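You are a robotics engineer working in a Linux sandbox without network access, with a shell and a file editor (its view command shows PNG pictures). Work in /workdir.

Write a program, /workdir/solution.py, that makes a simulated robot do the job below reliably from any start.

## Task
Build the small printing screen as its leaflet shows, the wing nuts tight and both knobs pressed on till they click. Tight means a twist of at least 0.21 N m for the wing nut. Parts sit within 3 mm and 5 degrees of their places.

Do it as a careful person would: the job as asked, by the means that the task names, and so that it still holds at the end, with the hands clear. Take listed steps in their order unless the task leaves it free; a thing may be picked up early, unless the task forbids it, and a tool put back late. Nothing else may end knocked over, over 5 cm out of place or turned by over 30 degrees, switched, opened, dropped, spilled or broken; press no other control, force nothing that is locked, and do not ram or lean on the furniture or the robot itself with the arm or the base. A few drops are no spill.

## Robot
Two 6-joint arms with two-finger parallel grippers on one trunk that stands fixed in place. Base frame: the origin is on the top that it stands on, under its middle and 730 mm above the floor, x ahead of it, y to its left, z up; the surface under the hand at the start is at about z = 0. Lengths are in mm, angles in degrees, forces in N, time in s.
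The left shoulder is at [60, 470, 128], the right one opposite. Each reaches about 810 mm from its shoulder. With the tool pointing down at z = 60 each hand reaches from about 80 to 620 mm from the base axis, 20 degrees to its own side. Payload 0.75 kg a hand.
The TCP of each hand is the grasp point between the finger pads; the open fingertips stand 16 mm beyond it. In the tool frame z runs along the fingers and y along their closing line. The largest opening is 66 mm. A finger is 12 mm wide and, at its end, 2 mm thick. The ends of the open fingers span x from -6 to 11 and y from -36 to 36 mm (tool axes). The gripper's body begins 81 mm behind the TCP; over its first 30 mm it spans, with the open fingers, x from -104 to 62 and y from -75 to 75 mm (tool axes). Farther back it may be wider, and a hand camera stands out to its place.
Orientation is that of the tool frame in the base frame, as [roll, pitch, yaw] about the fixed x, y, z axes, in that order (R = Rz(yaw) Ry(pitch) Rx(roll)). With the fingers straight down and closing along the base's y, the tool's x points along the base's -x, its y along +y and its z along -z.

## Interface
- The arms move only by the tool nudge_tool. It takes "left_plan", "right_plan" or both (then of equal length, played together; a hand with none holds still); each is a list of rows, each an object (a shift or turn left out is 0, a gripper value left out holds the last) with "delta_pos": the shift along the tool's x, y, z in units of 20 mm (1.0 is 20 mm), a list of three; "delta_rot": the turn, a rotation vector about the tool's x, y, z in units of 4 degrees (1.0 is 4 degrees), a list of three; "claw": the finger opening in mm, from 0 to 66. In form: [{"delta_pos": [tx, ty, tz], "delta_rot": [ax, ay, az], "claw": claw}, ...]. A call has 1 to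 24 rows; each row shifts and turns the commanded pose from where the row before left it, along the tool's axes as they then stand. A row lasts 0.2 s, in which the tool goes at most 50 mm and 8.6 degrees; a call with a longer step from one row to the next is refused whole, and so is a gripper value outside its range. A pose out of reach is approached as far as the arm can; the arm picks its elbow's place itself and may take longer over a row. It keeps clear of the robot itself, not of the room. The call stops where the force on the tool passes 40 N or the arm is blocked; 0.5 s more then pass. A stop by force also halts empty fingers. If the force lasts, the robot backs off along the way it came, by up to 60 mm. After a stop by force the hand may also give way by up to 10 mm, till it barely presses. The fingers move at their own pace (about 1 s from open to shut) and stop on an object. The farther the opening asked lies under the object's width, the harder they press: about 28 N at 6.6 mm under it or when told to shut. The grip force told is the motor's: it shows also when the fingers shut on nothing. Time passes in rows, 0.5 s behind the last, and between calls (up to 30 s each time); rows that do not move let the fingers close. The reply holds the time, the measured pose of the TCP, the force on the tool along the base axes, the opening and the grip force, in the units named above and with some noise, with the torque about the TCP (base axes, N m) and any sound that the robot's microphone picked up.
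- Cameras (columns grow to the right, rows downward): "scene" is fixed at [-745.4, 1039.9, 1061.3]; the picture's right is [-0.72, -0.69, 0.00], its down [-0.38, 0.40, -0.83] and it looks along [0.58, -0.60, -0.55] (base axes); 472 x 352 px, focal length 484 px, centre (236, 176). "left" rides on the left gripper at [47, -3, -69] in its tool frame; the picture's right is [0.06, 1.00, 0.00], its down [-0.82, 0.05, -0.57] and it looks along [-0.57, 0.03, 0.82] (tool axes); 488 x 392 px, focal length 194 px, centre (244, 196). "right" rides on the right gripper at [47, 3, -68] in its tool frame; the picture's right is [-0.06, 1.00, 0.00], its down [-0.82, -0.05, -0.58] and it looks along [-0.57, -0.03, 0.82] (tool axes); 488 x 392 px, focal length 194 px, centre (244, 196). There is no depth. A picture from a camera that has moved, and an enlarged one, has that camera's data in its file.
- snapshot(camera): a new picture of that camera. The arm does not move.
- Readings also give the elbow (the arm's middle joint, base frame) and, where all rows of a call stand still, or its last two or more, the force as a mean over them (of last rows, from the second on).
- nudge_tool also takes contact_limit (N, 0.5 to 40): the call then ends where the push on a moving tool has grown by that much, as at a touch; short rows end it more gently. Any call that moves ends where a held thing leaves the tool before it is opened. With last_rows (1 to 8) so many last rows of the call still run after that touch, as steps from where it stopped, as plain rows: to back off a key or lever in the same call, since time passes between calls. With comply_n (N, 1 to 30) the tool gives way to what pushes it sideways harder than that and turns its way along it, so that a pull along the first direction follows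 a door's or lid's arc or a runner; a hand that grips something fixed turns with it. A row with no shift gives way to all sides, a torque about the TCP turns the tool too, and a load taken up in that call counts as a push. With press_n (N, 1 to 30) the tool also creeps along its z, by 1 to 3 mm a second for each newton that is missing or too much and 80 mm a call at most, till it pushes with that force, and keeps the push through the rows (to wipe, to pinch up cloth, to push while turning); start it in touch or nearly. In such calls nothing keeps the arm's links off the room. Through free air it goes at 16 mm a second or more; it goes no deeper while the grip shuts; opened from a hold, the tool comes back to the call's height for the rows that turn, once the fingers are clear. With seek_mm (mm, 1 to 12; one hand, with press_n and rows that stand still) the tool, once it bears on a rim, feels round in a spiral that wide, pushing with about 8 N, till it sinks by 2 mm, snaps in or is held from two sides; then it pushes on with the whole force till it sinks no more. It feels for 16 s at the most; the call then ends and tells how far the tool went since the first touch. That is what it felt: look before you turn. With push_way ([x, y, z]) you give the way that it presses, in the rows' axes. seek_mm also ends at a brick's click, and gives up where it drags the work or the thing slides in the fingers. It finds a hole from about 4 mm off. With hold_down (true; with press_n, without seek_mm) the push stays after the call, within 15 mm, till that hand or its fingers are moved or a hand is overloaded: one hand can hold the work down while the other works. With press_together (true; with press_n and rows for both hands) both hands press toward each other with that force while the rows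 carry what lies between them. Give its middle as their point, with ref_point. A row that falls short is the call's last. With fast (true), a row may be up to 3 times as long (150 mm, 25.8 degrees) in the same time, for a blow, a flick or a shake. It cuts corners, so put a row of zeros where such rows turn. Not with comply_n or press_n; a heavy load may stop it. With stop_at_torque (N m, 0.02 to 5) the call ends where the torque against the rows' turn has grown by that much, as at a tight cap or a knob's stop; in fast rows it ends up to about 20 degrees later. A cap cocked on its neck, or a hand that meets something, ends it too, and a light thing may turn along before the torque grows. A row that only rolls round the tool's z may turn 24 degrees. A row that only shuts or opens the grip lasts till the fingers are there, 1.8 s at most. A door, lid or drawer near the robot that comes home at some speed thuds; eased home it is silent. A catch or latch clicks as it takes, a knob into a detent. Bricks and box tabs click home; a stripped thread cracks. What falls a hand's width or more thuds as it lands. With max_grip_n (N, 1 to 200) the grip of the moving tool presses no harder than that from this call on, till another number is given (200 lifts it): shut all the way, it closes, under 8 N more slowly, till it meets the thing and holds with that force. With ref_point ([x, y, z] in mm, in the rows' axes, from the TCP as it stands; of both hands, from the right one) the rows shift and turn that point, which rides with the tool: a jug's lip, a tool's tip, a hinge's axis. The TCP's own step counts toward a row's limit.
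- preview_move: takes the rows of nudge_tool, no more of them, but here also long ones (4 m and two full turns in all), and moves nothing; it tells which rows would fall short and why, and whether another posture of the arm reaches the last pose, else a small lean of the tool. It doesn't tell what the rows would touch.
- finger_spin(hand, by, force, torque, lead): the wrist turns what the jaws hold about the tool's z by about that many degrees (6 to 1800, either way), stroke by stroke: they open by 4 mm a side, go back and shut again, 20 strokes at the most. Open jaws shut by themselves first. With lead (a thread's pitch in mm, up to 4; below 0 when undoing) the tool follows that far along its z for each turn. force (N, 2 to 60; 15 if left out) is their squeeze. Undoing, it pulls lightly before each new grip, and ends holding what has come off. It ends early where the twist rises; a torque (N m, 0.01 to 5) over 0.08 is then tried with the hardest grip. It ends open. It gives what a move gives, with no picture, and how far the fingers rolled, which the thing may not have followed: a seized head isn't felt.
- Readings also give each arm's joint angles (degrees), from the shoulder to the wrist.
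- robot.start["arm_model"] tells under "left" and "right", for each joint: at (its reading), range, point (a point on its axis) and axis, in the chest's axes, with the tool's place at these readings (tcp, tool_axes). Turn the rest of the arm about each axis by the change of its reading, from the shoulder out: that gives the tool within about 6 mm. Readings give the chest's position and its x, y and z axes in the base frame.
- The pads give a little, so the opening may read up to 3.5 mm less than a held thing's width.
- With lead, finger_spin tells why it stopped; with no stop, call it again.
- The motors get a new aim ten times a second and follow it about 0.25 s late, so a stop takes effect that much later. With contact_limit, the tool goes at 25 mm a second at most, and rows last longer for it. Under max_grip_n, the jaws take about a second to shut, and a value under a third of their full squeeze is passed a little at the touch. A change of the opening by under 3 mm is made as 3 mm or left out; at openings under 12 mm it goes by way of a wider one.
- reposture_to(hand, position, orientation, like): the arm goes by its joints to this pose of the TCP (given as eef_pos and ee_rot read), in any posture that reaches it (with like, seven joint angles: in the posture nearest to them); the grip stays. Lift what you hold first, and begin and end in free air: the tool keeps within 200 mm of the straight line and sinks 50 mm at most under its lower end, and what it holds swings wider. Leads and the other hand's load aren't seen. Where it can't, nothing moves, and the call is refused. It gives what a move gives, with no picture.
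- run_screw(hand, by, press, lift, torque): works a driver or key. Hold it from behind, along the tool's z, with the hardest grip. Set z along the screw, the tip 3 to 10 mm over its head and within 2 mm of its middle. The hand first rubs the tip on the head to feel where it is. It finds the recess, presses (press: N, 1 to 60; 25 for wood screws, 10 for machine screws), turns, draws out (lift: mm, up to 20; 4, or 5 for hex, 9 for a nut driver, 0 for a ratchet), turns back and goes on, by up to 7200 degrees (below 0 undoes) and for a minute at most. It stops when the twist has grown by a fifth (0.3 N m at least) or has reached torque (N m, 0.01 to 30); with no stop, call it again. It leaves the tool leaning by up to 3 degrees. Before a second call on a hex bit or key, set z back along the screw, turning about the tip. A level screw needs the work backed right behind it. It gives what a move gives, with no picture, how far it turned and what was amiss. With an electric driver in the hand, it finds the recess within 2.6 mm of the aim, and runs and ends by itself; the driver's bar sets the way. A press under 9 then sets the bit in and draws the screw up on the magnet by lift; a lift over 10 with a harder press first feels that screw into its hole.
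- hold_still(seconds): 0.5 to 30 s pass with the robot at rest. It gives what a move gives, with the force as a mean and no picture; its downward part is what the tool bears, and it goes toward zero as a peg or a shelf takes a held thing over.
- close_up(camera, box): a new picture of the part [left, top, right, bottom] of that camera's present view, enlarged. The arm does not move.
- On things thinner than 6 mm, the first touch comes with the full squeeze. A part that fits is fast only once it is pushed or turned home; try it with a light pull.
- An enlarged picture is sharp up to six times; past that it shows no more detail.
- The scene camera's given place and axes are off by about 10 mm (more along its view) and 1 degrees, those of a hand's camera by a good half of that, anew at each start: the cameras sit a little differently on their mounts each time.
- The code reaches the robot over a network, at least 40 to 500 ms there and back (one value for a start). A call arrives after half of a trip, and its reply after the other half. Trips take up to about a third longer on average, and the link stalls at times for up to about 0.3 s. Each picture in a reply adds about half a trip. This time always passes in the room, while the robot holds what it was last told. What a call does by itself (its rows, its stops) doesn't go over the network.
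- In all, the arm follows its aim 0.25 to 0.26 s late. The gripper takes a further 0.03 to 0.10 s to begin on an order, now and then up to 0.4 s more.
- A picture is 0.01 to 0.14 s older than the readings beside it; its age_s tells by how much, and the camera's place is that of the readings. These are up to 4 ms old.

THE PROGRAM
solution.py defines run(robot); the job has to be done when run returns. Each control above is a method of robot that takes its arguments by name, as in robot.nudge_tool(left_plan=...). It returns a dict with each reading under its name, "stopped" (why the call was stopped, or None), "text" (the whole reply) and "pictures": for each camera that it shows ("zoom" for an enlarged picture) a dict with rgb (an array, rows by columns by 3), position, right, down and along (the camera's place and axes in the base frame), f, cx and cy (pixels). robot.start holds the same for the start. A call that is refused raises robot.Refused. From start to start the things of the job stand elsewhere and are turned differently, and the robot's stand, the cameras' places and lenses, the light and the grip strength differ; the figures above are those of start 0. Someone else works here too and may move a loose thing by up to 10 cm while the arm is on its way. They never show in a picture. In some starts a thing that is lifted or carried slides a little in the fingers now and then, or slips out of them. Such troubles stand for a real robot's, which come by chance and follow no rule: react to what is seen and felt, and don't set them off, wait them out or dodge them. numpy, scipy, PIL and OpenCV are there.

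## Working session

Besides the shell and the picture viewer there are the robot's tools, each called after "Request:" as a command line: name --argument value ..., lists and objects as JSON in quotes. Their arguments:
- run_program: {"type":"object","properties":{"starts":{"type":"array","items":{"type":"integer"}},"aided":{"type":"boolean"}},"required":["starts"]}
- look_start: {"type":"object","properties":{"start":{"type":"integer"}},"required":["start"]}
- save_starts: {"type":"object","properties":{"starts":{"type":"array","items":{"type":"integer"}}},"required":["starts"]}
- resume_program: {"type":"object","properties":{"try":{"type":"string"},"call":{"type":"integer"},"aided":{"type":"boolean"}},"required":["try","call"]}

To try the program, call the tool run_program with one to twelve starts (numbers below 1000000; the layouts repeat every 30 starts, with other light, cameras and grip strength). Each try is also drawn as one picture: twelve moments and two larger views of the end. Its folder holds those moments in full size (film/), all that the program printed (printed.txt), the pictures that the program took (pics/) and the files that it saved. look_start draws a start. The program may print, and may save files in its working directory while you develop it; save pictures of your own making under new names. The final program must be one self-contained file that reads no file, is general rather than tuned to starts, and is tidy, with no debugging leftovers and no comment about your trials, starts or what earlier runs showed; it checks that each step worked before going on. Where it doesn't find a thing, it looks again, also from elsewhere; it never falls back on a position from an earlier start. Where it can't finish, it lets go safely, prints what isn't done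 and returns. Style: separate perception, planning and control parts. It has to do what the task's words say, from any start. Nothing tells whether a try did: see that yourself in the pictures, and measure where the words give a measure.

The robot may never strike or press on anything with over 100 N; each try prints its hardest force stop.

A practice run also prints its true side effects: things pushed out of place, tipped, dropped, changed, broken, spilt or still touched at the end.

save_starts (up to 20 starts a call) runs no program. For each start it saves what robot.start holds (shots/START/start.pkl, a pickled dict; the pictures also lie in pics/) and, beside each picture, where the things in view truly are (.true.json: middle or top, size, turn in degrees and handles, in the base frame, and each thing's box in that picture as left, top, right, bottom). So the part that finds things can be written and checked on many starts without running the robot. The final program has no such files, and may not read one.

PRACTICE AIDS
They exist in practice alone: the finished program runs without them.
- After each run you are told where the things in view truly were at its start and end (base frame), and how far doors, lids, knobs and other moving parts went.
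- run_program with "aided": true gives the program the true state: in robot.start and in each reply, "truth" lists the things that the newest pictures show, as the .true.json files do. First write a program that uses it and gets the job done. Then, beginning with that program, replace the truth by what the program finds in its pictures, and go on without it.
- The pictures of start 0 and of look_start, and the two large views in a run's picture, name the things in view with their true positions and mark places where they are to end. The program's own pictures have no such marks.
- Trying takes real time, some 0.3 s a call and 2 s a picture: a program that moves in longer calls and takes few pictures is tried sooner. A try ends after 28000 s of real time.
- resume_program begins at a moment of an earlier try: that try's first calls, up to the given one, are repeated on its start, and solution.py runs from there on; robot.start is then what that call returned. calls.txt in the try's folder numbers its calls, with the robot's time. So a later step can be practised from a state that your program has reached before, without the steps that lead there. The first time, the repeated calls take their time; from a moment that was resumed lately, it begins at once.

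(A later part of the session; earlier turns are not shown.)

```bash
cd /workdir; cat src/g_grips.py src/g_plan.py
```

```text
# ======================================================================================
# Planning: how to take a part
# ======================================================================================

CARRY_HEIGHT = 62.0
LEANS = (0, 12, -12, 22, -22, 32, -32, 40)
PAD_OUTLINE = np.array([(-15.6, 0, -24.7), (-1.2, 0, 15.3), (8.6, 0, 15.6), (16.2, 0, -24.4)])
HAND_SKIN = np.array([(x, y, z) for x in np.linspace(-104, 62, 8) for y in np.linspace(-75, 75, 7) for z in (-81, -112)]
                     + [(x, y, z) for x, z in ((65, -70), (88, -78)) for y in (-22, 0, 22)], float)


@functools.lru_cache(maxsize=64)
def finger_skin(opening):
    """Points on the fingers' inner and outer edges, the tips' first."""
    points = []
    for back in (0, 6, 12, 18, 26, 36, 50):
        for x in (-1.2 - 0.36 * back, PAD_MIDDLE, 8.6 + 0.19 * back):
            points += [(x, way * (opening / 2 + y), FINGERTIP - back) for way in (1, -1) for y in (0, 1.6 + 0.47 * back)]
    return np.array(points)


def fingertips(opening):
    return finger_skin(opening)[:12]


def pinch(point, yaw, lean, low):
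    """The tool's pose with its lowest corner at height `low` and the point midway across the pads."""
    outline = apply(tool_pose((0, 0, 0), 0, lean), PAD_OUTLINE)
    k = outline[:, 2].argmin()
    height = outline[k, 2] + max(point[2] - low, 2.0)
    across = [np.interp(height, edge[:, 2], edge[:, 0]) for edge in (outline[k:], outline[k::-1])]
    return tool_pose((point[0], point[1], low) - rot_z(yaw) @ (np.mean(across), 0, outline[k, 2]), yaw, lean)


def turned_about(point, R):
    return pose(R, point - R @ point)


class Grip:
    """A way to take a part: the part's pose in the tool's frame, its width there, and the opening before.

    A grip that is `only_to_shift` is not good enough for mounting; with `touch` the tips go down to the floor.
    """

    def __init__(self, held, width, cost, only_to_shift=False, touch=False):
        self.held, self.width, self.opening, self.cost = held, width, width + 12, cost
        self.only_to_shift, self.touch = only_to_shift, touch

    def tool_for(self, T):
        return T @ inverse(self.held)


def squared(kind, held):
    """A part's pose in the tool's frame once the pads have centred it and, if it has flats, squared it up."""
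    middle = apply(held, kind.middle)
    if kind in BARS:
        face = max((held[:3, 1], held[:3, 2]), key=lambda axis: abs(axis[1]))
        held = turned_about(middle, rot_of(np.degrees(np.cross(face * np.sign(face[1]), (0, 1, 0))))) @ held
    return shift(y=-middle[1]) @ held


def lean_cost(lean):
    """Leaning is worse where it lowers the camera, whose view then grazes the work."""
    return 0.7 * lean if lean > 0 else -0.3 * lean


def bar_grips(T, floor):
    width, grips = 28 if abs(T[2, 2]) > 0.7 else 20, []
    for flip, offset in itertools.product((0, 180), (0, 20, -20, 40, -40, 60, -60)):
        point = apply(T, (offset, 0, 10))
        low = max(point[2] - 6.5, floor + 3.5)
        for lean in LEANS:
            tool = pinch(point, yaw_of(T) + flip, lean, low)
            grips.append(Grip(inverse(tool) @ T, width, lean_cost(lean) + 0.008 * offset ** 2, abs(offset) > 40))
        for bank in (-24, -14, 14, 24):
            tool = turned_about(point, rot_of(bank * T[:3, 0])) @ pinch(point, yaw_of(T) + flip, 0, low)
            tool = shift(z=low - 2 - apply(tool, fingertips(width + 15))[:, 2].min()) @ tool
            grips.append(Grip(inverse(tool) @ T, width + 3, 40 + abs(bank) + 0.008 * offset ** 2, True))
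    return grips


def nut_grips(T, floor):
    """By the tips of its wings; upright, also with the nut on the wrist's axis, so that it can be turned."""
    tips, upright, grips = apply(T, WING_TIPS), tilt_of(T) < 20, []
    point = np.r_[tips.mean(0)[:2], tips[:, 2].min()]
    low = max(point[2] - (9.5 if upright else 6), floor - 0.5)
    for flip, lean in itertools.product((90, -90), LEANS):
        spins = upright and lean == 0
        tool = pinch(point, yaw_of(T) + flip, lean, low) @ shift(x=2.5 * spins)
        grips.append(Grip(inverse(tool) @ T, 33, 0.3 * abs(lean), not spins, low < floor))
    return grips


def round_grips(T, point, low, width, yaws, touch=False):
    return [Grip(inverse(pinch(point, yaw, lean, low)) @ T, width, lean_cost(lean), touch=touch)
            for yaw, lean in itertools.product(yaws, LEANS)]


def grips_of(part, floor, rest=None):
    """All the ways to take a part as it rests now; a washer on a rail is taken across the rail."""
    kind, T, all_round = part.kind, part.pose, range(0, 360, 30)
    if kind in BARS:
        return bar_grips(T, floor)
    if kind is NUT:
        return nut_grips(T, floor)
    if kind is KNOB:
        head = apply(T, (0, 0, 23))
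        yaws = all_round if abs(T[2, 2]) > 0.8 else heading(T[:3, 2]) + np.array([0, 180])
        return round_grips(T, head, max(head[2] - 9, floor + 2), 28, yaws)
    if floor == RAIL_TOP and T[2, 3] > RAIL_TOP - 4:
        return round_grips(T, part.middle, T[2, 3] - 2.5, 22, yaw_of(rest) + np.array([0, 180]))
    return round_grips(T, part.middle, T[2, 3] - 0.5, 22, all_round, True)


def strain(room, side, tool, rise=CARRY_HEIGHT):
    """How awkward it is to come down to a pose from `rise` above it; infinite where that can't be done."""
    q = room.posture(side, tool, 3)
    if q is None or not room.reachable(side, shift(z=rise) @ tool, 3):
        return np.inf
    return 0.2 * max(60 - q[2], 0) + 0.03 * abs(q[5]) + 0.03 * abs(q[3]) + 0.3 * max(30 - q[4], 0)


def crowding(room, tool, opening, blocks):
    """A cost for fingers or hand that come near other things; infinite where they would touch."""
    hand = apply(tool, HAND_SKIN)
    gap = min(gap_to_blocks(apply(tool, finger_skin(opening)), blocks), gap_to_blocks(hand[hand[:, 2] < 70], blocks) - 3)
    return np.inf if gap < 1 else 2.0 * max(7 - gap, 0) + 25 * room.over_clutter(hand)


def viewing_pose(room, side, p, height):
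    """The cost and the tool's pose for the easiest look down on a point with the hand's camera."""
    options = []
    for turn, lean in itertools.product((0, 45, -45, 90, -90, 135, -135, 180), (0, 15, -15, 30, 42)):
        tool = tool_pose(p, bearing(side, p) + turn, lean)
        tool = tool @ shift(-12, 0, (height - p[2]) / tool[2, 2])
        options.append((strain(room, side, tool, 15) + 0.3 * abs(lean) + 0.02 * abs(turn), tool))
    return min(options, key=lambda option: option[0])
# ======================================================================================
# Planning: which arm brings which part where
# ======================================================================================

SPOTS = np.array(list(itertools.product(range(170, 540, 20), range(-470, 480, 20))), float)
STATIONS = list(itertools.product(range(290, 380, 10), range(-80, 81, 20), range(0, 360, 10)))
UP = np.array([0.0, 0.0, 1.0])


def other(side):
    return "left" if side == "right" else "right"


def turns_of(kind):
    """The turns about the upright axis that leave a part as good as it was."""
    return [pose(rot_z(yaw)) for yaw in range(0, 360, 180 if kind in BARS else 30)]


def with_up(up):
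    """An orientation in which this direction of a part points upward."""
    axis = np.cross(up, UP)
    return rot_of(np.degrees(np.arccos(np.clip(up[2], -1, 1))) * (unit(axis) if norm(axis) > 1e-6 else np.eye(3)[0]))


def settled_poses(part, turn_over):
    """(cost, pose when let go, pose at rest) for setting a part down as it lay, or a quarter turn nearer upright."""
    kind, now = part.kind, part.pose[2, :3]
    if part.upright or not turn_over:
        T = kind.resting(with_up(UP if part.upright else now))
        return [(0.0, T, T)]
    poses = []
    for target in [UP] if now[2] > -0.7 else [np.array([0.0, way, 0.0]) for way in (1, -1)]:
        toward = unit(np.cross(target, now))
        for tilt in np.linspace(0, kind.topple if target is UP else 35, 4):
            poses.append((0.7 * tilt, kind.resting(with_up(rot_of(tilt * toward) @ target)), kind.resting(with_up(target))))
    return poses


class Transfer:
    """One arm takes a part with a grip and lets it go at a goal: a seat, or a spot where it comes to rest."""

    def __init__(self, side, part, grip, cost, goal, seat=None, at_rest=None):
        self.side, self.part, self.grip, self.cost = side, part, grip, cost
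        self.goal, self.seat, self.at_rest = goal, seat, at_rest


def cheapest(options):
    return min((option for option in options if option), key=lambda option: option.cost, default=None)


class Planner:
    def __init__(self, scene, room):
        self.scene, self.room = scene, room
        self.failed_poses, self.spin_cache = [], {}

    def effort(self, side, tool, opening, blocks):
        """The cost of bringing the open fingers to a pose."""
        cost = strain(self.room, side, tool)
        return cost if cost == np.inf else cost + crowding(self.room, tool, opening, blocks)

    def usable_grips(self, side, part, ignoring=None):
        """The grips that this arm can take, with their costs, the cheapest first."""
        scene, usable = self.scene, []
        blocks = scene.blocks([part, ignoring])
        floor = min(scene.floor_under(part.middle, [part, ignoring]), part.kind.model.lowest(part.pose) + 4)
        blocks = [block for block in blocks if block[3] > floor + 1]
        for grip in grips_of(part, floor, scene.rest):
            tool = grip.tool_for(part.pose)
            failures = sum(norm(pose_error(tool, failed)) < 9 for failed in self.failed_poses)
            usable.append((grip.cost + 15 * failures + self.effort(side, tool, grip.opening, blocks), grip))
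        return sorted((pair for pair in usable if pair[0] < np.inf), key=lambda pair: pair[0])

    def can_spin(self, side, p):
        """Whether this arm can turn its upright hand all round over a point."""
        key = (side, round(p[0] / 4), round(p[1] / 4))
        if key not in self.spin_cache:
            self.spin_cache[key] = all(
                self.room.reachable(side, tool_pose((4 * key[1], 4 * key[2], z), bearing(side, p) + turn), 4)
                for z in (43, 90) for turn in (0, -75, 75, -150, 150))
        return self.spin_cache[key]

    def seat_effort(self, side, kind, grip, goal, blocks):
        tool = grip.tool_for(goal)
        if grip.only_to_shift or kind is NUT and not self.can_spin(side, goal[:3, 3]):
            return np.inf
        q = solve_joints(side, tool)
        room_to_turn = 0.2 * abs(q[5] + 125) if kind is NUT and q is not None else 0
        return self.effort(side, shift(z=4) @ tool, grip.opening, blocks) + room_to_turn

    def to_seat(self, side, part, grips):
        """The cheapest way for this arm to bring a part straight to an open seat, or None."""
        scene, kind, best = self.scene, part.kind, None
        blocks = [block for block in scene.blocks([part]) if block[3] > kind.seats[0][2, 3] + 1]
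        for (grip_cost, grip), seat, turn in itertools.product(grips, scene.open_seats(kind), turns_of(kind)):
            if best and grip_cost >= best.cost:
                break
            goal = scene.seat_pose(kind, seat) @ turn
            cost = grip_cost + self.seat_effort(side, kind, grip, goal, blocks)
            if cost < (best.cost if best else np.inf):
                best = Transfer(side, part, grip, cost, goal, seat)
        return best

    def mounting_grips(self, side, kind, panel, seats):
        """The grips of an upright part with which this arm can reach one of these seats, the cheapest first."""
        grips, known = [], {}
        for grip in grips_of(Part(kind, np.eye(4)), 0.0):
            key = round(grip.held[0, 2], 2)
            if kind not in (WASHER, KNOB) or key not in known:
                known[key] = min((self.seat_effort(side, kind, grip, panel @ kind.seats[seat] @ turn, [])
                                  for seat in seats for turn in turns_of(kind)), default=np.inf)
            grips.append((grip.cost + known[key], grip))
        return sorted((pair for pair in grips if pair[0] < np.inf), key=lambda pair: pair[0])

    def free_places(self, part, spots, reserved):
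        """For each spot with room for the part: its place on the floor there, and the yaws that fit."""
        scene = self.scene
        taken = np.zeros(GRID.shape[:2], bool) if reserved is None else reserved.copy()
        for foot, half_x, half_y, _ in scene.blocks([part]):
            taken |= cells_under(foot, half_x, half_y)
        space = np.minimum(scene.elbow_room, distances(taken))
        on_panel = cells_under(*panel_block(scene.panel)[:3])
        inside, outside = distances(~on_panel), distances(on_panel)
        half = part.kind.size[0] / 2 - 12 if part.kind in BARS else 0.0
        for spot in spots:
            floor = PANEL_TOP * on_panel[cells_of(spot)]
            yaws = []
            for yaw in range(0, 360, 15 if part.kind in BARS else 30):
                axis = spot + np.linspace(-half, half, 13)[:, None] * rot_z(yaw)[:2, 0]
                level = inside[cells_of(axis[4:9])].min() > 20 if floor else outside[cells_of(axis)].min() > 24
                if level and space[cells_of(axis)].min() > (24 if part.kind in BARS else 36):
                    yaws.append(yaw)
            if yaws:
                yield spot, floor, yaws

    def to_spot(self, side, part, grips, spots, turn_over=False, onward=None, reserved=None, enough=6):
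        """The cheapest way to set a part down at one of the first few spots that will do, or None.

        `onward` tells the cost of going on from a pose at rest.
        """
        blocks, poses = self.scene.blocks([part]), settled_poses(part, turn_over)
        grips, best = distinct(grips, part), None
        for spot, floor, yaws in itertools.islice(self.free_places(part, spots, reserved), 80 if grips else 0):
            before = best
            for yaw, (pose_cost, let_go, at_rest) in itertools.product(yaws, poses):
                place = flat_pose(*spot, yaw, floor)
                for grip_cost, grip in grips:
                    limit = (best.cost if best else np.inf) - pose_cost - grip_cost
                    if limit <= 0:
                        break
                    cost = self.effort(side, grip.tool_for(place @ let_go), grip.opening, blocks)
                    if cost < limit:
                        cost += onward(place @ at_rest) if onward else 0
                        if cost < limit:
                            best = Transfer(side, part, grip, pose_cost + grip_cost + cost, place @ let_go, None, place @ at_rest)
                        break
            enough -= bool(before or best)
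            if enough <= 0:
                break
        return best

    def handy_spots(self, side, part, near=0.15):
        """Spots well within this arm's reach, the easiest and nearest first."""
        sweet = from_shoulder(side, 32, 370, 0)[:2, 3]
        cost = np.linalg.norm(SPOTS - sweet, axis=1) + near * np.linalg.norm(SPOTS - part.middle[:2], axis=1)
        return SPOTS[np.argsort(cost)]

    def shared_spots(self, giver):
        """Spots that both arms may reach, the easiest first; the one who takes over needs the straighter hand."""
        radii = [np.linalg.norm(SPOTS - SHOULDER[side][:2], axis=1) for side in (giver, other(giver))]
        cost = np.maximum(radii[0] - 20, radii[1]) + 2 * np.maximum(250 - SPOTS[:, 0], 0)
        return SPOTS[np.argsort(cost)][np.sort(cost) < 680]

    def onward_to_seat(self, side, part):
        """A function that tells what it costs this arm to mount a part like this one from a pose."""
        scene, kind = self.scene, part.kind
        grips, blocks = self.mounting_grips(side, kind, scene.panel, scene.open_seats(kind)), scene.blocks([part])

        def onward(T):
            costs = (cost + self.effort(side, grip.tool_for(T), grip.opening, blocks) for cost, grip in grips)
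            return min(itertools.islice((cost for cost in costs if cost < np.inf), 4), default=np.inf)
        return onward if grips else None

    def turning_over(self, side, part, grips):
        """The way to stand a part up, else to lay it where it can be stood up."""
        def onward(T):
            laid = Part(part.kind, T)
            self.scene.parts.remove(part)
            way = self.to_spot(side, laid, self.usable_grips(side, laid), [laid.middle[:2]], True)
            self.scene.parts.append(part)
            return 60 + way.cost if way else np.inf
        spots = self.handy_spots(side, part)
        return (self.to_spot(side, part, grips, spots, True)
                or self.to_spot(side, part, grips, spots, False, onward, enough=1))

    def next_transfer(self, kind):
        """The next move that brings a loose part of this kind nearer to an open seat, or None."""
        options = [(side, part, self.usable_grips(side, part))
                   for part in self.scene.loose(kind) if part.seen_closely for side in SHOULDER]
        options = sorted((option for option in options if option[2]), key=lambda option: option[2][0][0])
        upright = [option for option in options if option[1].upright]
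        best = cheapest(self.to_seat(*option) for option in upright)
        for same_arm, (side, part, grips) in itertools.product((True, False), upright):
            onward = None if best else self.onward_to_seat(side if same_arm else other(side), part)
            if onward:
                spots = self.handy_spots(side, part) if same_arm else self.shared_spots(side)
                best = self.to_spot(side, part, grips, spots, False, onward)
        for side, part, grips in options:
            if not best and not part.upright:
                best = self.turning_over(side, part, grips)
        for side, part, grips in upright:
            if not best and (grips[0][0] > 25 or grips[0][1].only_to_shift):
                best = self.to_spot(side, part, grips, self.handy_spots(side, part))
        return best

    def clearing(self, part, reserved):
        """The way to put a part down outside the reserved cells, or None."""
        ways = []
        for side in SHOULDER:
            grips, spots = self.usable_grips(side, part), self.handy_spots(side, part)
            ways.append(self.to_spot(side, part, grips, spots, True, reserved=reserved)
                        or self.to_spot(side, part, grips, spots, reserved=reserved))
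        return cheapest(ways)

    def in_the_way(self, kind, seat):
        """The loose parts that lie on a seat."""
        blocks = Part(kind, self.scene.seat_pose(kind, seat)).blocks()[:1]
        return [part for part in self.scene.loose() if gap_to_blocks(part.outline(), blocks) < -1]

    def steadying_pose(self, side, panel, stud_place, blocks=()):
        """Where this arm's shut fingers can press on the frame, well clear of a hand that turns on that stud."""
        points = [(x, y) for x in (-75, -25, 25, 75) for y in (86, -86)] + [(x, y) for x in (116, -116) for y in (43, -43)]
        options = []
        for p, turn, lean in itertools.product(apply(panel, flat(points, FRAME_TOP)), (0, 35, -35), (12, 28)):
            tool = pinch(p, bearing(side, p) + turn, lean, FRAME_TOP)
            body = apply(tool, np.vstack([Room.HAND, (0, 0, -HAND)]))
            apart = np.linalg.norm(body[:, :2] - stud_place[:2], axis=1).min()
            own_side = (body[-1, 1] - stud_place[1]) * np.sign(SHOULDER[side][1])
            if apart > 155 and own_side > 130 and norm(p[:2] - stud_place[:2]) > 150:
                cost = self.effort(side, shift(z=8) @ tool, 0, blocks) + 0.2 * max(230 - apart, 0) + 0.2 * lean
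                options.append((cost, tool))
        cost, tool = min(options, key=lambda option: option[0], default=(np.inf, None))
        return tool if cost < np.inf else None

    def pressing_pose(self, knob):
        """The arm and the pose that can best press a knob down with the shut fingertips."""
        top, options = apply(knob.pose, (0, 0, KNOB.size[2])), []
        for side, turn, lean in itertools.product(SHOULDER, (0, 45, -45), (0, 12, -12, 25)):
            tool = pinch(top, bearing(side, top) + turn, lean, top[2])
            options.append((strain(self.room, side, tool) + abs(lean), side, tool))
        return min(options, key=lambda option: option[0])[1:]

    def turning_arm(self, panel, seat, spare=0.0):
        """The arm that can turn a nut on this seat while the other one holds the frame, or None."""
        p = (panel @ NUT.seats[seat])[:3, 3]
        for side in sorted(SHOULDER, key=lambda side: radius_of(side, p)):
            if all(self.can_spin(side, p[:2] + spare * step) for step in rectangle(0.7, 0.7)):
                if spare or self.steadying_pose(other(side), panel, p) is not None:
                    return side
        return None

    def workable(self, panel, kinds):
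        """Whether all that is left to do for these kinds can be done with the panel at this pose."""
        scene = self.scene
        if NUT in kinds and not all(self.turning_arm(panel, seat) for seat in scene.unfinished_seats(NUT)):
            return False
        return all(any(self.mounting_grips(side, kind, panel, [seat]) for side in SHOULDER)
                   for kind in kinds if kind is not NUT for seat in scene.unfinished_seats(kind))

    def panel_shift(self):
        """The way to pull the panel by a bar to a workable place: the pull, the parts in the way, the cells swept."""
        scene, options = self.scene, []
        outlines = [(part, part.outline()) for part in scene.loose()]
        edge = flat([(x, y) for x in np.linspace(-130, 130, 9) for y in np.linspace(-100, 100, 7)], 0)
        for x, y, yaw in STATIONS:
            goal = flat_pose(x, y, yaw)
            turn = abs(wrap(yaw - yaw_of(scene.panel)))
            if turn <= 90 and all(self.turning_arm(goal, seat, 14) for seat in scene.unfinished_seats(NUT)):
                way = [blend(scene.panel, goal, t) for t in np.linspace(0.1, 1, 10)]
                if min(scene.elbow_room[cells_of(apply(T, edge))].min() for T in way[2:]) > 6:
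                    blocks = [panel_block(T) for T in way]
                    hit = [part for part, outline in outlines if gap_to_blocks(outline, blocks) < 5]
                    cost = 60 * len(hit) + 0.2 * norm(goal[:2, 3] - scene.panel[:2, 3]) + 0.3 * turn + 0.2 * abs(y)
                    options.append((cost, way, hit))
        handles = [(cost, side, bar, grip) for side in SHOULDER for bar in scene.mounted() if bar.kind in BARS
                   for cost, grip in self.usable_grips(side, bar) if not grip.only_to_shift]
        handles.sort(key=lambda handle: handle[0])
        for _, way, hit in sorted(options, key=lambda option: option[0])[:40]:
            moves = [T @ inverse(scene.panel) for T in way]
            pulls = (Transfer(side, bar, grip, cost, way[-1]) for cost, side, bar, grip in handles
                     if all(strain(self.room, side, move @ grip.tool_for(bar.pose)) < np.inf for move in moves[::-3]))
            pull = next(pulls, None)
            if pull and self.workable(way[-1], LEAFLET_ORDER):
                swept = np.any([cells_under(T, 130, 100) for T in [scene.panel] + way], axis=0)
                return pull, hit, swept
        return None


def distinct(grips, part):
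    """The best few grips; of those that differ only by the turn about a round part, the cheapest."""
    if part.kind in (WASHER, KNOB) and part.upright:
        grips = list({round(grip.held[0, 2], 1): (cost, grip) for cost, grip in grips[::-1]}.values())
    return sorted(grips, key=lambda pair: pair[0])[:24]
```

```bash
cd /workdir; cat src/e_detect.py src/e_map.py src/e_stock.py
```

```text
# ======================================================================================
# Perception: finding the parts
# ======================================================================================

STENCIL = Model([Line(flat(rectangle(102, 72), PANEL_TOP))])


def mask_picture(picture, mask):
    """A picture that shows only this mask."""
    data = {"rgb": np.dstack([mask.astype(np.uint8) * 200] * 3), "f": picture.f,
            "cx": picture.centre[0], "cy": picture.centre[1]}
    return Picture(data, picture.camera, picture.blockers)


def stencil_mask(picture):
    """The largest blue patch, with its holes filled."""
    r, g, b = np.moveaxis(cv2.GaussianBlur(picture.rgb, (0, 0), 1).astype(float), 2, 0)
    blue = ((b - r) / (b + r + 10) > 0.23) & (b > 0.95 * g) & (b > 50)
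    outlines, _ = cv2.findContours(blue.astype(np.uint8), cv2.RETR_EXTERNAL, cv2.CHAIN_APPROX_NONE)
    mask = np.zeros(blue.shape, np.uint8)
    if outlines:
        cv2.drawContours(mask, [max(outlines, key=cv2.contourArea)], -1, 1, -1)
    return mask


def pixels_of(mask):
    return np.argwhere(mask)[:, ::-1] + 0.5


def footprint(picture, mask, z):
    """Middle, length, width and heading of the smallest rectangle round a mask laid at height z."""
    X = picture.on_plane(pixels_of(mask), z)[:, :2].astype(np.float32)
    middle, (a, b), angle = cv2.minAreaRect(X)
    return np.array(middle), max(a, b), min(a, b), angle + 90 * (b > a)


def find_panel(picture, guess=None, model=PANEL):
    """The panel's pose from its blue stencil and the print on it, or None."""
    mask, spread = stencil_mask(picture), (4, 4, 4, 30, 30, 20) if model is PANEL else (1, 1, 4, 30, 30, 2)
    if mask.sum() < 400:
        return None
    middle, _, _, angle = footprint(picture, mask, PANEL_TOP)
    starts = [flat_pose(*middle, angle), flat_pose(*middle, angle + 90)] + ([] if guess is None else [guess])
    rough = [fit_model([mask_picture(picture, mask)], STENCIL, T, spread, (40, 25, 12, 6, 3)) for T in starts]
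    rough = max(rough, key=lambda fit: fit.quality * fit.count).pose
    fits = [fit_model([picture], model, rough @ pose(rot_z(turn)), spread, (5, 3, 2, 1, 1)) for turn in (0, 180)]
    best = max(fits, key=lambda fit: fit.quality)
    return best if best.quality > (0.6 if model is PANEL else 0.5) and best.count > 100 else None
# ======================================================================================
# Perception: the table seen from above
# ======================================================================================

CELL = 2.0
GRID = np.stack(np.meshgrid(np.arange(-40, 760, CELL), np.arange(-820, 760, CELL), indexing="ij"), -1)


def cells_of(X):
    """Row and column of the map's cells under these points."""
    cells = np.round((np.asarray(X)[..., :2] - GRID[0, 0]) / CELL).astype(int)
    return tuple(np.moveaxis(np.clip(cells, 0, np.array(GRID.shape[:2]) - 1), -1, 0))


def cells_under(T, half_x, half_y):
    mask = np.zeros(GRID.shape[:2], np.uint8)
    corners = (apply(T, flat(rectangle(half_x, half_y), 0))[:, :2] - GRID[0, 0]) / CELL
    return cv2.fillConvexPoly(mask, np.round(corners[:, ::-1]).astype(np.int32), 1) > 0


def distances(mask):
    """How far (mm) each cell is from the mask."""
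    return CELL * np.minimum(cv2.distanceTransform((~mask).astype(np.uint8), cv2.DIST_L2, 5), 1e3)


def grown(mask, margin):
    return distances(mask) <= margin


def opened(mask, width):
    """The parts of a mask that are at least this wide."""
    return grown(distances(~mask) > width / 2, width / 2)


def filled(mask):
    outlines, _ = cv2.findContours(mask.astype(np.uint8), cv2.RETR_EXTERNAL, cv2.CHAIN_APPROX_NONE)
    return cv2.drawContours(np.zeros(mask.shape, np.uint8), outlines, -1, 1, -1) > 0


def tints(picture):
    """Redness, blueness and brightness (all as logarithms) of each pixel; NaN where a finger is."""
    light = np.log(cv2.GaussianBlur(picture.rgb.astype(np.float32), (0, 0), 0.7) + 4)
    tint = np.dstack([light[..., 0] - light[..., 1], light[..., 2] - light[..., 1], light[..., 1]])
    coarse = np.ones(picture.size[::-1] // 4)
    rays = np.c_[(4 * pixels_of(coarse) - picture.centre) / picture.f, np.ones(coarse.size)]
    hidden = picture.hidden(apply(picture.camera, 150 * rays)).reshape(coarse.shape).astype(np.uint8)
    tint[cv2.resize(cv2.dilate(hidden, np.ones((3, 3))), tuple(picture.size)) > 0] = np.nan
    return tint


def table_tint(pictures):
    """The table's redness and blueness: the commonest in these pictures."""
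    values = np.concatenate([tints(picture)[::3, ::3, :2].reshape(-1, 2) for picture in pictures])
    middle = np.nanmedian(values, axis=0)
    for _ in range(4):
        middle = values[np.linalg.norm(values - middle, axis=1) < 0.06].mean(0)
    return middle


def is_wood(red, blue):
    return (red - blue > 0.13) & (red > 0.06) & (red + blue > -0.2)


class TableMap:
    """Tints, less the table's own, of the plane at height z as most of the pictures show it."""

    def __init__(self, pictures, z=7.0):
        X = np.dstack([GRID, np.full(GRID.shape[:2], z)])
        layers = []
        for picture in pictures:
            tint = tints(picture)
            tint[..., :2] -= picture.table_tint
            bare = np.linalg.norm(tint[..., :2], axis=2) < 0.07
            tint[..., 2] -= np.median(tint[..., 2][bare]) if bare.any() else np.nanmedian(tint[..., 2])
            uv = picture.project(X).astype(np.float32) - 0.5
            layer = cv2.remap(tint, uv[..., 0], uv[..., 1], cv2.INTER_LINEAR, borderValue=(np.nan,) * 3)
            layer[unit(picture.camera[:3, 3] - X)[..., 2] < 0.5] = np.nan
            layers.append(layer)
        layers = np.array(layers)
        wooden = is_wood(layers[..., 0], layers[..., 1]).sum(0)
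        layers.sort(axis=0)
        count = np.isfinite(layers).sum(0, keepdims=True)
        middle = sum(np.take_along_axis(layers, np.maximum(k, 0), 0)[0] for k in ((count - 1) // 2, count // 2)) / 2
        self.seen = count[0, ..., 0] > 0
        self.red, self.blue, self.light = np.moveaxis(np.nan_to_num(middle), 2, 0)
        self.wood = is_wood(self.red, self.blue)
        self.solid_wood = wooden > 0.82 * count[0, ..., 0]
        self.bare = self.seen & (np.hypot(self.red, self.blue) < 0.1)

    def board(self, known):
        """The cells of the washers' rest: wood outside the known cells that is much wider than a bar."""
        wood = filled(self.wood & ~known)
        return grown(opened(wood, 84), 24) & wood

    def strips(self, known):
        """Pose and length of each straight wooden strip outside the known cells."""
        found, wood = [], self.solid_wood & ~known
        for _ in range(8):
            labels, stats = cv2.connectedComponentsWithStats(opened(wood, 12).astype(np.uint8))[1:3]
            if len(stats) < 2 or stats[1:, -1].max() * CELL ** 2 < 1800:
                break
            X = GRID[labels == 1 + stats[1:, -1].argmax()]
            angles = np.radians(np.arange(0, 180, 1.5))
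            across = X @ [-np.sin(angles), np.cos(angles)]
            lines = [(np.convolve(np.bincount(((a - a.min()) / CELL).astype(int)), np.hanning(19), "same"), a)
                     for a in across.T]
            k = int(np.argmax([votes.max() for votes, _ in lines]))
            votes, a = lines[k]
            T = flat_pose(*X[np.abs(a - a.min() - CELL * (votes.argmax() + 0.5)) < 16].mean(0), np.degrees(angles[k]))
            steps = np.arange(-270, 271, CELL)
            axis = sum((self.wood & ~known)[cells_of(apply(T, np.c_[steps, 0 * steps + y, steps]))] for y in (-6, 0, 6))
            ends = np.r_[steps[0], steps[np.convolve(axis, np.ones(3), "same") < 3], steps[-1]]
            low, high = ends[ends <= 0].max(), ends[ends >= 0].min()
            found.append((T @ shift(x=(low + high) / 2), high - low - 2 * CELL))
            wood = wood & ~cells_under(found[-1][0], (high - low) / 2 + 6, 21)
        return found

    def spots(self, known):
        """Place and brightness of the grey or black spots outside the known cells, the clearest first."""
        def above_surroundings(values, scale):
            coded = np.clip(128 + values * scale, 0, 255).astype(np.uint8)
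            return values - (cv2.medianBlur(coded, 35) - 128.0) / scale
        light = above_surroundings(self.light, 80)
        grey = np.minimum(above_surroundings(self.blue, 400), self.blue + 0.12 * cv2.blur(self.wood * 1.0, (25, 25)))
        mark = np.clip(grey / 0.08 - 0.25, 0, 1) * (self.red > -0.1)
        mark = np.minimum(mark + np.clip(-light / 0.2 - 1.7, 0, 1) * ~grown(self.wood, 10), 1) * (self.seen & ~known)
        strength = cv2.GaussianBlur(mark, (0, 0), 4) - cv2.GaussianBlur(mark, (0, 0), 12)
        peaks = (strength == cv2.dilate(strength, np.ones((13, 13)))) & (strength > 0.25)
        shade = cv2.GaussianBlur(mark * light, (0, 0), 4) / (cv2.GaussianBlur(mark, (0, 0), 4) + 1e-6)
        return [(GRID[peaks][k], shade[peaks][k]) for k in np.argsort(-strength[peaks])]
# ======================================================================================
# Perception: telling the parts apart and taking stock
# ======================================================================================


def best_fit(pictures, model, starts, spread, search, blockers=()):
    """Tries all starts roughly and goes on with the few best."""
    def merit(fit):
        return fit.quality * min(1.0, fit.count / 60)
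    rough = [(fit_model(pictures, model, T, spread, search[:-2], T, blockers), T) for T in starts]
    rough = sorted(rough, key=lambda tried: -merit(tried[0]))[:3]
    return max((fit_model(pictures, model, fit.pose, spread, search[-3:], T, blockers) for fit, T in rough), key=merit)


def bar_from_strip(pictures, T, length):
    """The bar that a wooden strip on the map is, or None."""
    pictures = sorted(pictures, key=lambda p: norm(p.camera[:3, 3] - T[:3, 3]) + 1e3 * ~p.shows(T[None, :3, 3], 20)[0])[:3]
    fits = []
    for kind in BARS:
        spare = kind.size[0] - length
        if -45 < spare < 110:
            play = max(abs(spare) / 2, 8)
            starts = [T @ shift(x=way * play) @ stance for way in (-1, 0, 1) for stance in kind.stances]
            fit = best_fit(pictures, kind.model, starts, (0.5, 0.5, 4, 8, 8, 1), (7, 5, 3, 2, 1.5))
            upside_down = 0.04 * (tilt_of(fit.pose) > 20)
            fits.append((fit.quality - upside_down - 0.002 * abs(spare), kind, fit.pose))
    quality, kind, T = max(fits, key=lambda fit: fit[0], default=(0, None, None))
    return Part(kind, T) if quality > 0.33 else None


def edge_directions(picture, scale):
    """The edges of a shrunk picture as complex numbers of the doubled angle, up to 1 long for clear edges."""
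    small = cv2.resize(260 * picture.light ** 0.22, None, fx=scale, fy=scale, interpolation=cv2.INTER_AREA)
    across, down = (cv2.Sobel(small, -1, *order) / 4 for order in ((1, 0), (0, 1)))
    field = ((down - 1j * across) ** 2).sum(2)
    return gaussian_filter(field / (np.abs(field) + (1.5 * picture.faint) ** 2), 1.0)


def located(picture, model, starts, reach, tilt, blockers=()):
    """Slides each start's edges over a close-up, up to `reach` each way, and fits the few that match best."""
    pixel, placed = 0.6, []
    scale, r = norm(picture.camera[:3, 3] - starts[0][:3, 3]) / picture.f / pixel, int(reach / pixel)
    field, near = np.pad(edge_directions(picture, scale), r + 1), 1 - 0.1 * (np.mgrid[-1:1:2j * r + 1j, -1:1:2j * r + 1j] ** 2).sum(0)
    for T in starts:
        X, along, weight = edge_samples(picture, model, T, blockers, 70)
        if len(X) > 15:
            uv = picture.project(apply(T, X))
            pattern = weight * (unit(picture.project(apply(T, X + 0.05 * along)) - uv) @ (1, -1j)) ** 2
            windows = (field[row:row + 2 * r + 1, column:column + 2 * r + 1] for column, row in (scale * uv).astype(int) + 1)
            score = near * sum(map(np.multiply, pattern, windows)).real / (weight.sum() + 5)
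            slide = (np.array(np.unravel_index(score.argmax(), score.shape))[::-1] - r) / scale
            origin, moved_to = picture.on_plane(uv.mean(0) + np.array([(0, 0), slide]), apply(T, X)[:, 2].mean())
            placed.append((score.max(), shift(*moved_to - origin) @ T))
    placed.sort(key=lambda pair: -pair[0])
    fits = [fit_model([picture], model, T, (tilt, tilt, 15, 4, 4, 3), (first, 1.5, 1.5, 0.8, 0.4), None, blockers)
            for _, T in placed[:3] for first in (4, 2)]
    return max(fits, key=lambda fit: fit.quality * min(1.0, fit.count / 60), default=Fit(starts[0]))


def small_part_at(picture, p, floors, likely, blockers=()):
    """The small part that a close-up shows near p on one of these floors, or None.

    The likely kind is favoured, and so is the upright stance: a flat washer also looks like a tilted one.
    """
    fits, sight = [], picture.project(p)
    for kind in sorted(SMALL_PARTS, key=lambda kind: kind is not likely):
        for stances, tilt, favour in ((kind.stances[:1], 1.2, 0.1), (kind.stances[1:], 5, 0)):
            starts = []
            for floor, stance in itertools.product(floors, stances):
                place = picture.on_plane(sight, floor + apply(stance, kind.middle)[2])
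                period = 360 if abs(stance[2, 2]) < 0.99 else 180 if kind is NUT else 1
                starts += [flat_pose(*place[:2], yaw, floor) @ stance for yaw in range(0, period, 18)]
            fit = located(picture, kind.model, starts, 14, tilt, blockers)
            fits.append((fit.quality + favour + 0.05 * (kind is likely), fit.quality, Part(kind, fit.pose)))
        if max(quality for _, quality, _ in fits) > 0.75:
            break
    note('fits', *[f'{part.kind.name} {quality:.2f}' for _, quality, part in fits])
    return max((found for found in fits if found[1] > 0.5), key=lambda found: found[0], default=[None])[-1]


def near_misses(picture, kind, T):
    """Poses that a fit may have taken for this one: a bar slid along, or a washer's two rims mixed up."""
    if kind in BARS:
        return [T @ shift(x=x) for x in sorted(range(-15, 16, 3), key=abs)]
    sight, right = unit(T[:3, 3] - picture.camera[:3, 3]), picture.camera[:3, 0]
    errors = itertools.product((0, -3, 3), (0, -5, 5)) if kind is WASHER else [(0, 0)]
    return [shift(*depth * sight) @ turned_about(T[:3, 3], rot_of(tilt * right)) @ T for depth, tilt in errors]


def fit_in_fingers(pictures, kind, held):
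    """Where a part sits between the fingers, given where it was last; all poses are in the tool's frame."""
    search, prior = (5, 3, 2, 1.2, 0.7, 0.4), squared(kind, held)
    spread = (1 if kind in BARS else 2, 6, 2 if kind in BARS else 3, 4, 1, 4)
    fit = fit_model(pictures, kind.model, held, spread, search, prior)
    if fit.quality < 0.62:
        slides = [shift(x, 0, z) @ prior for x, z in ((7, 0), (-7, 0), (0, 6), (0, -5))]
        slides += [pose(rot_y(turn)) @ prior for turn in ((-8, 8) if kind in BARS else (-25, 25))]
        again = best_fit(pictures, kind.model, slides, (3, 12, 4, 6, 1, 5), search)
        fit = again if again.quality > fit.quality + 0.08 else fit
    T, search = fit.pose, (0.6, 0.4, 0.3)
    if kind in BARS:
        T, search = squared(kind, T) @ shift(x=(held[:3, 3] - T[:3, 3]) @ T[:3, 0]), (1.5, 1, 0.6, 0.4)
    fits = [fit_model(pictures, kind.model, start, spread, search) for start in near_misses(pictures[0], kind, T)]
    return fits[int(np.argmax([fit.quality - 0.0015 * k for k, fit in enumerate(fits)]))]


def cells_of_part(part, margin):
    foot, half_x, half_y, _ = part.blocks()[0]
    return cells_under(foot, half_x + margin, half_y + margin)


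def large_patches(mask, area):
    labels, stats = cv2.connectedComponentsWithStats(mask.astype(np.uint8))[1:3]
    return mask & (stats[labels, -1] * CELL ** 2 > area)


def rough_part(scene, p, shade):
    """A small part as far as the map tells: dark ones are knobs, those on the rest are washers."""
    floor = scene.floor_under(p)
    kind = KNOB if shade < -0.42 else WASHER if floor == RAIL_TOP else NUT
    return Part(kind, shift(p[0], p[1], floor), seen=False)


def find_panel_again(scene, pictures):
    """Follows the panel where it has been moved."""
    model = scene.assembly()[0]
    fits = [find_panel(picture, scene.panel, model) for picture in sorted(pictures, key=lambda p: -int(stencil_mask(p).sum()))[:3]]
    best = max((fit for fit in fits if fit), key=lambda fit: fit.quality, default=None)
    note('panel again', [fit and round(fit.quality, 2) for fit in fits], best and pose_error(best.pose, scene.panel))
    scene.move_panel(levelled(best.pose if best else scene.panel, 0))


def survey_table(scene, room, pictures):
    """Fills in the scene and the room's limits from pictures of the whole table."""
    find_panel_again(scene, pictures)
    table = TableMap(pictures)
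    panel = cells_under(scene.panel, 136, 106)
    board = table.board(grown(panel, 8))
    if board.any():
        middle, (a, b), angle = cv2.minAreaRect(GRID[board].astype(np.float32))
        scene.rest = flat_pose(*middle, angle + 90 * (b > a))
    bulky = opened(table.seen & ~table.bare & ~table.wood & ~panel & ~board, 44)
    frame = [cells_of_part(bar, 10) for bar in scene.mounted() if bar.kind in BARS]
    strips = table.strips(np.any([grown(bulky, 6), grown(board, 4)] + frame, axis=0))
    bars = [bar_from_strip(pictures, T, length) for T, length in strips]
    scene.parts = scene.mounted() + [bar for bar in bars if bar]
    known = panel | grown(board, 4)
    for bar in scene.parts:
        known |= cells_of_part(bar, 12)
    fixed = bulky | large_patches(grown(opened(table.seen & ~table.bare & ~known, 8), 3), 2600)
    room.take_limits(fixed)
    scene.elbow_room = distances(fixed | board | ~table.seen)
    scene.parts += [rough_part(scene, p, shade) for p, shade in table.spots(known & ~board | grown(fixed, 8))
                    if room.on_table(p)]
```

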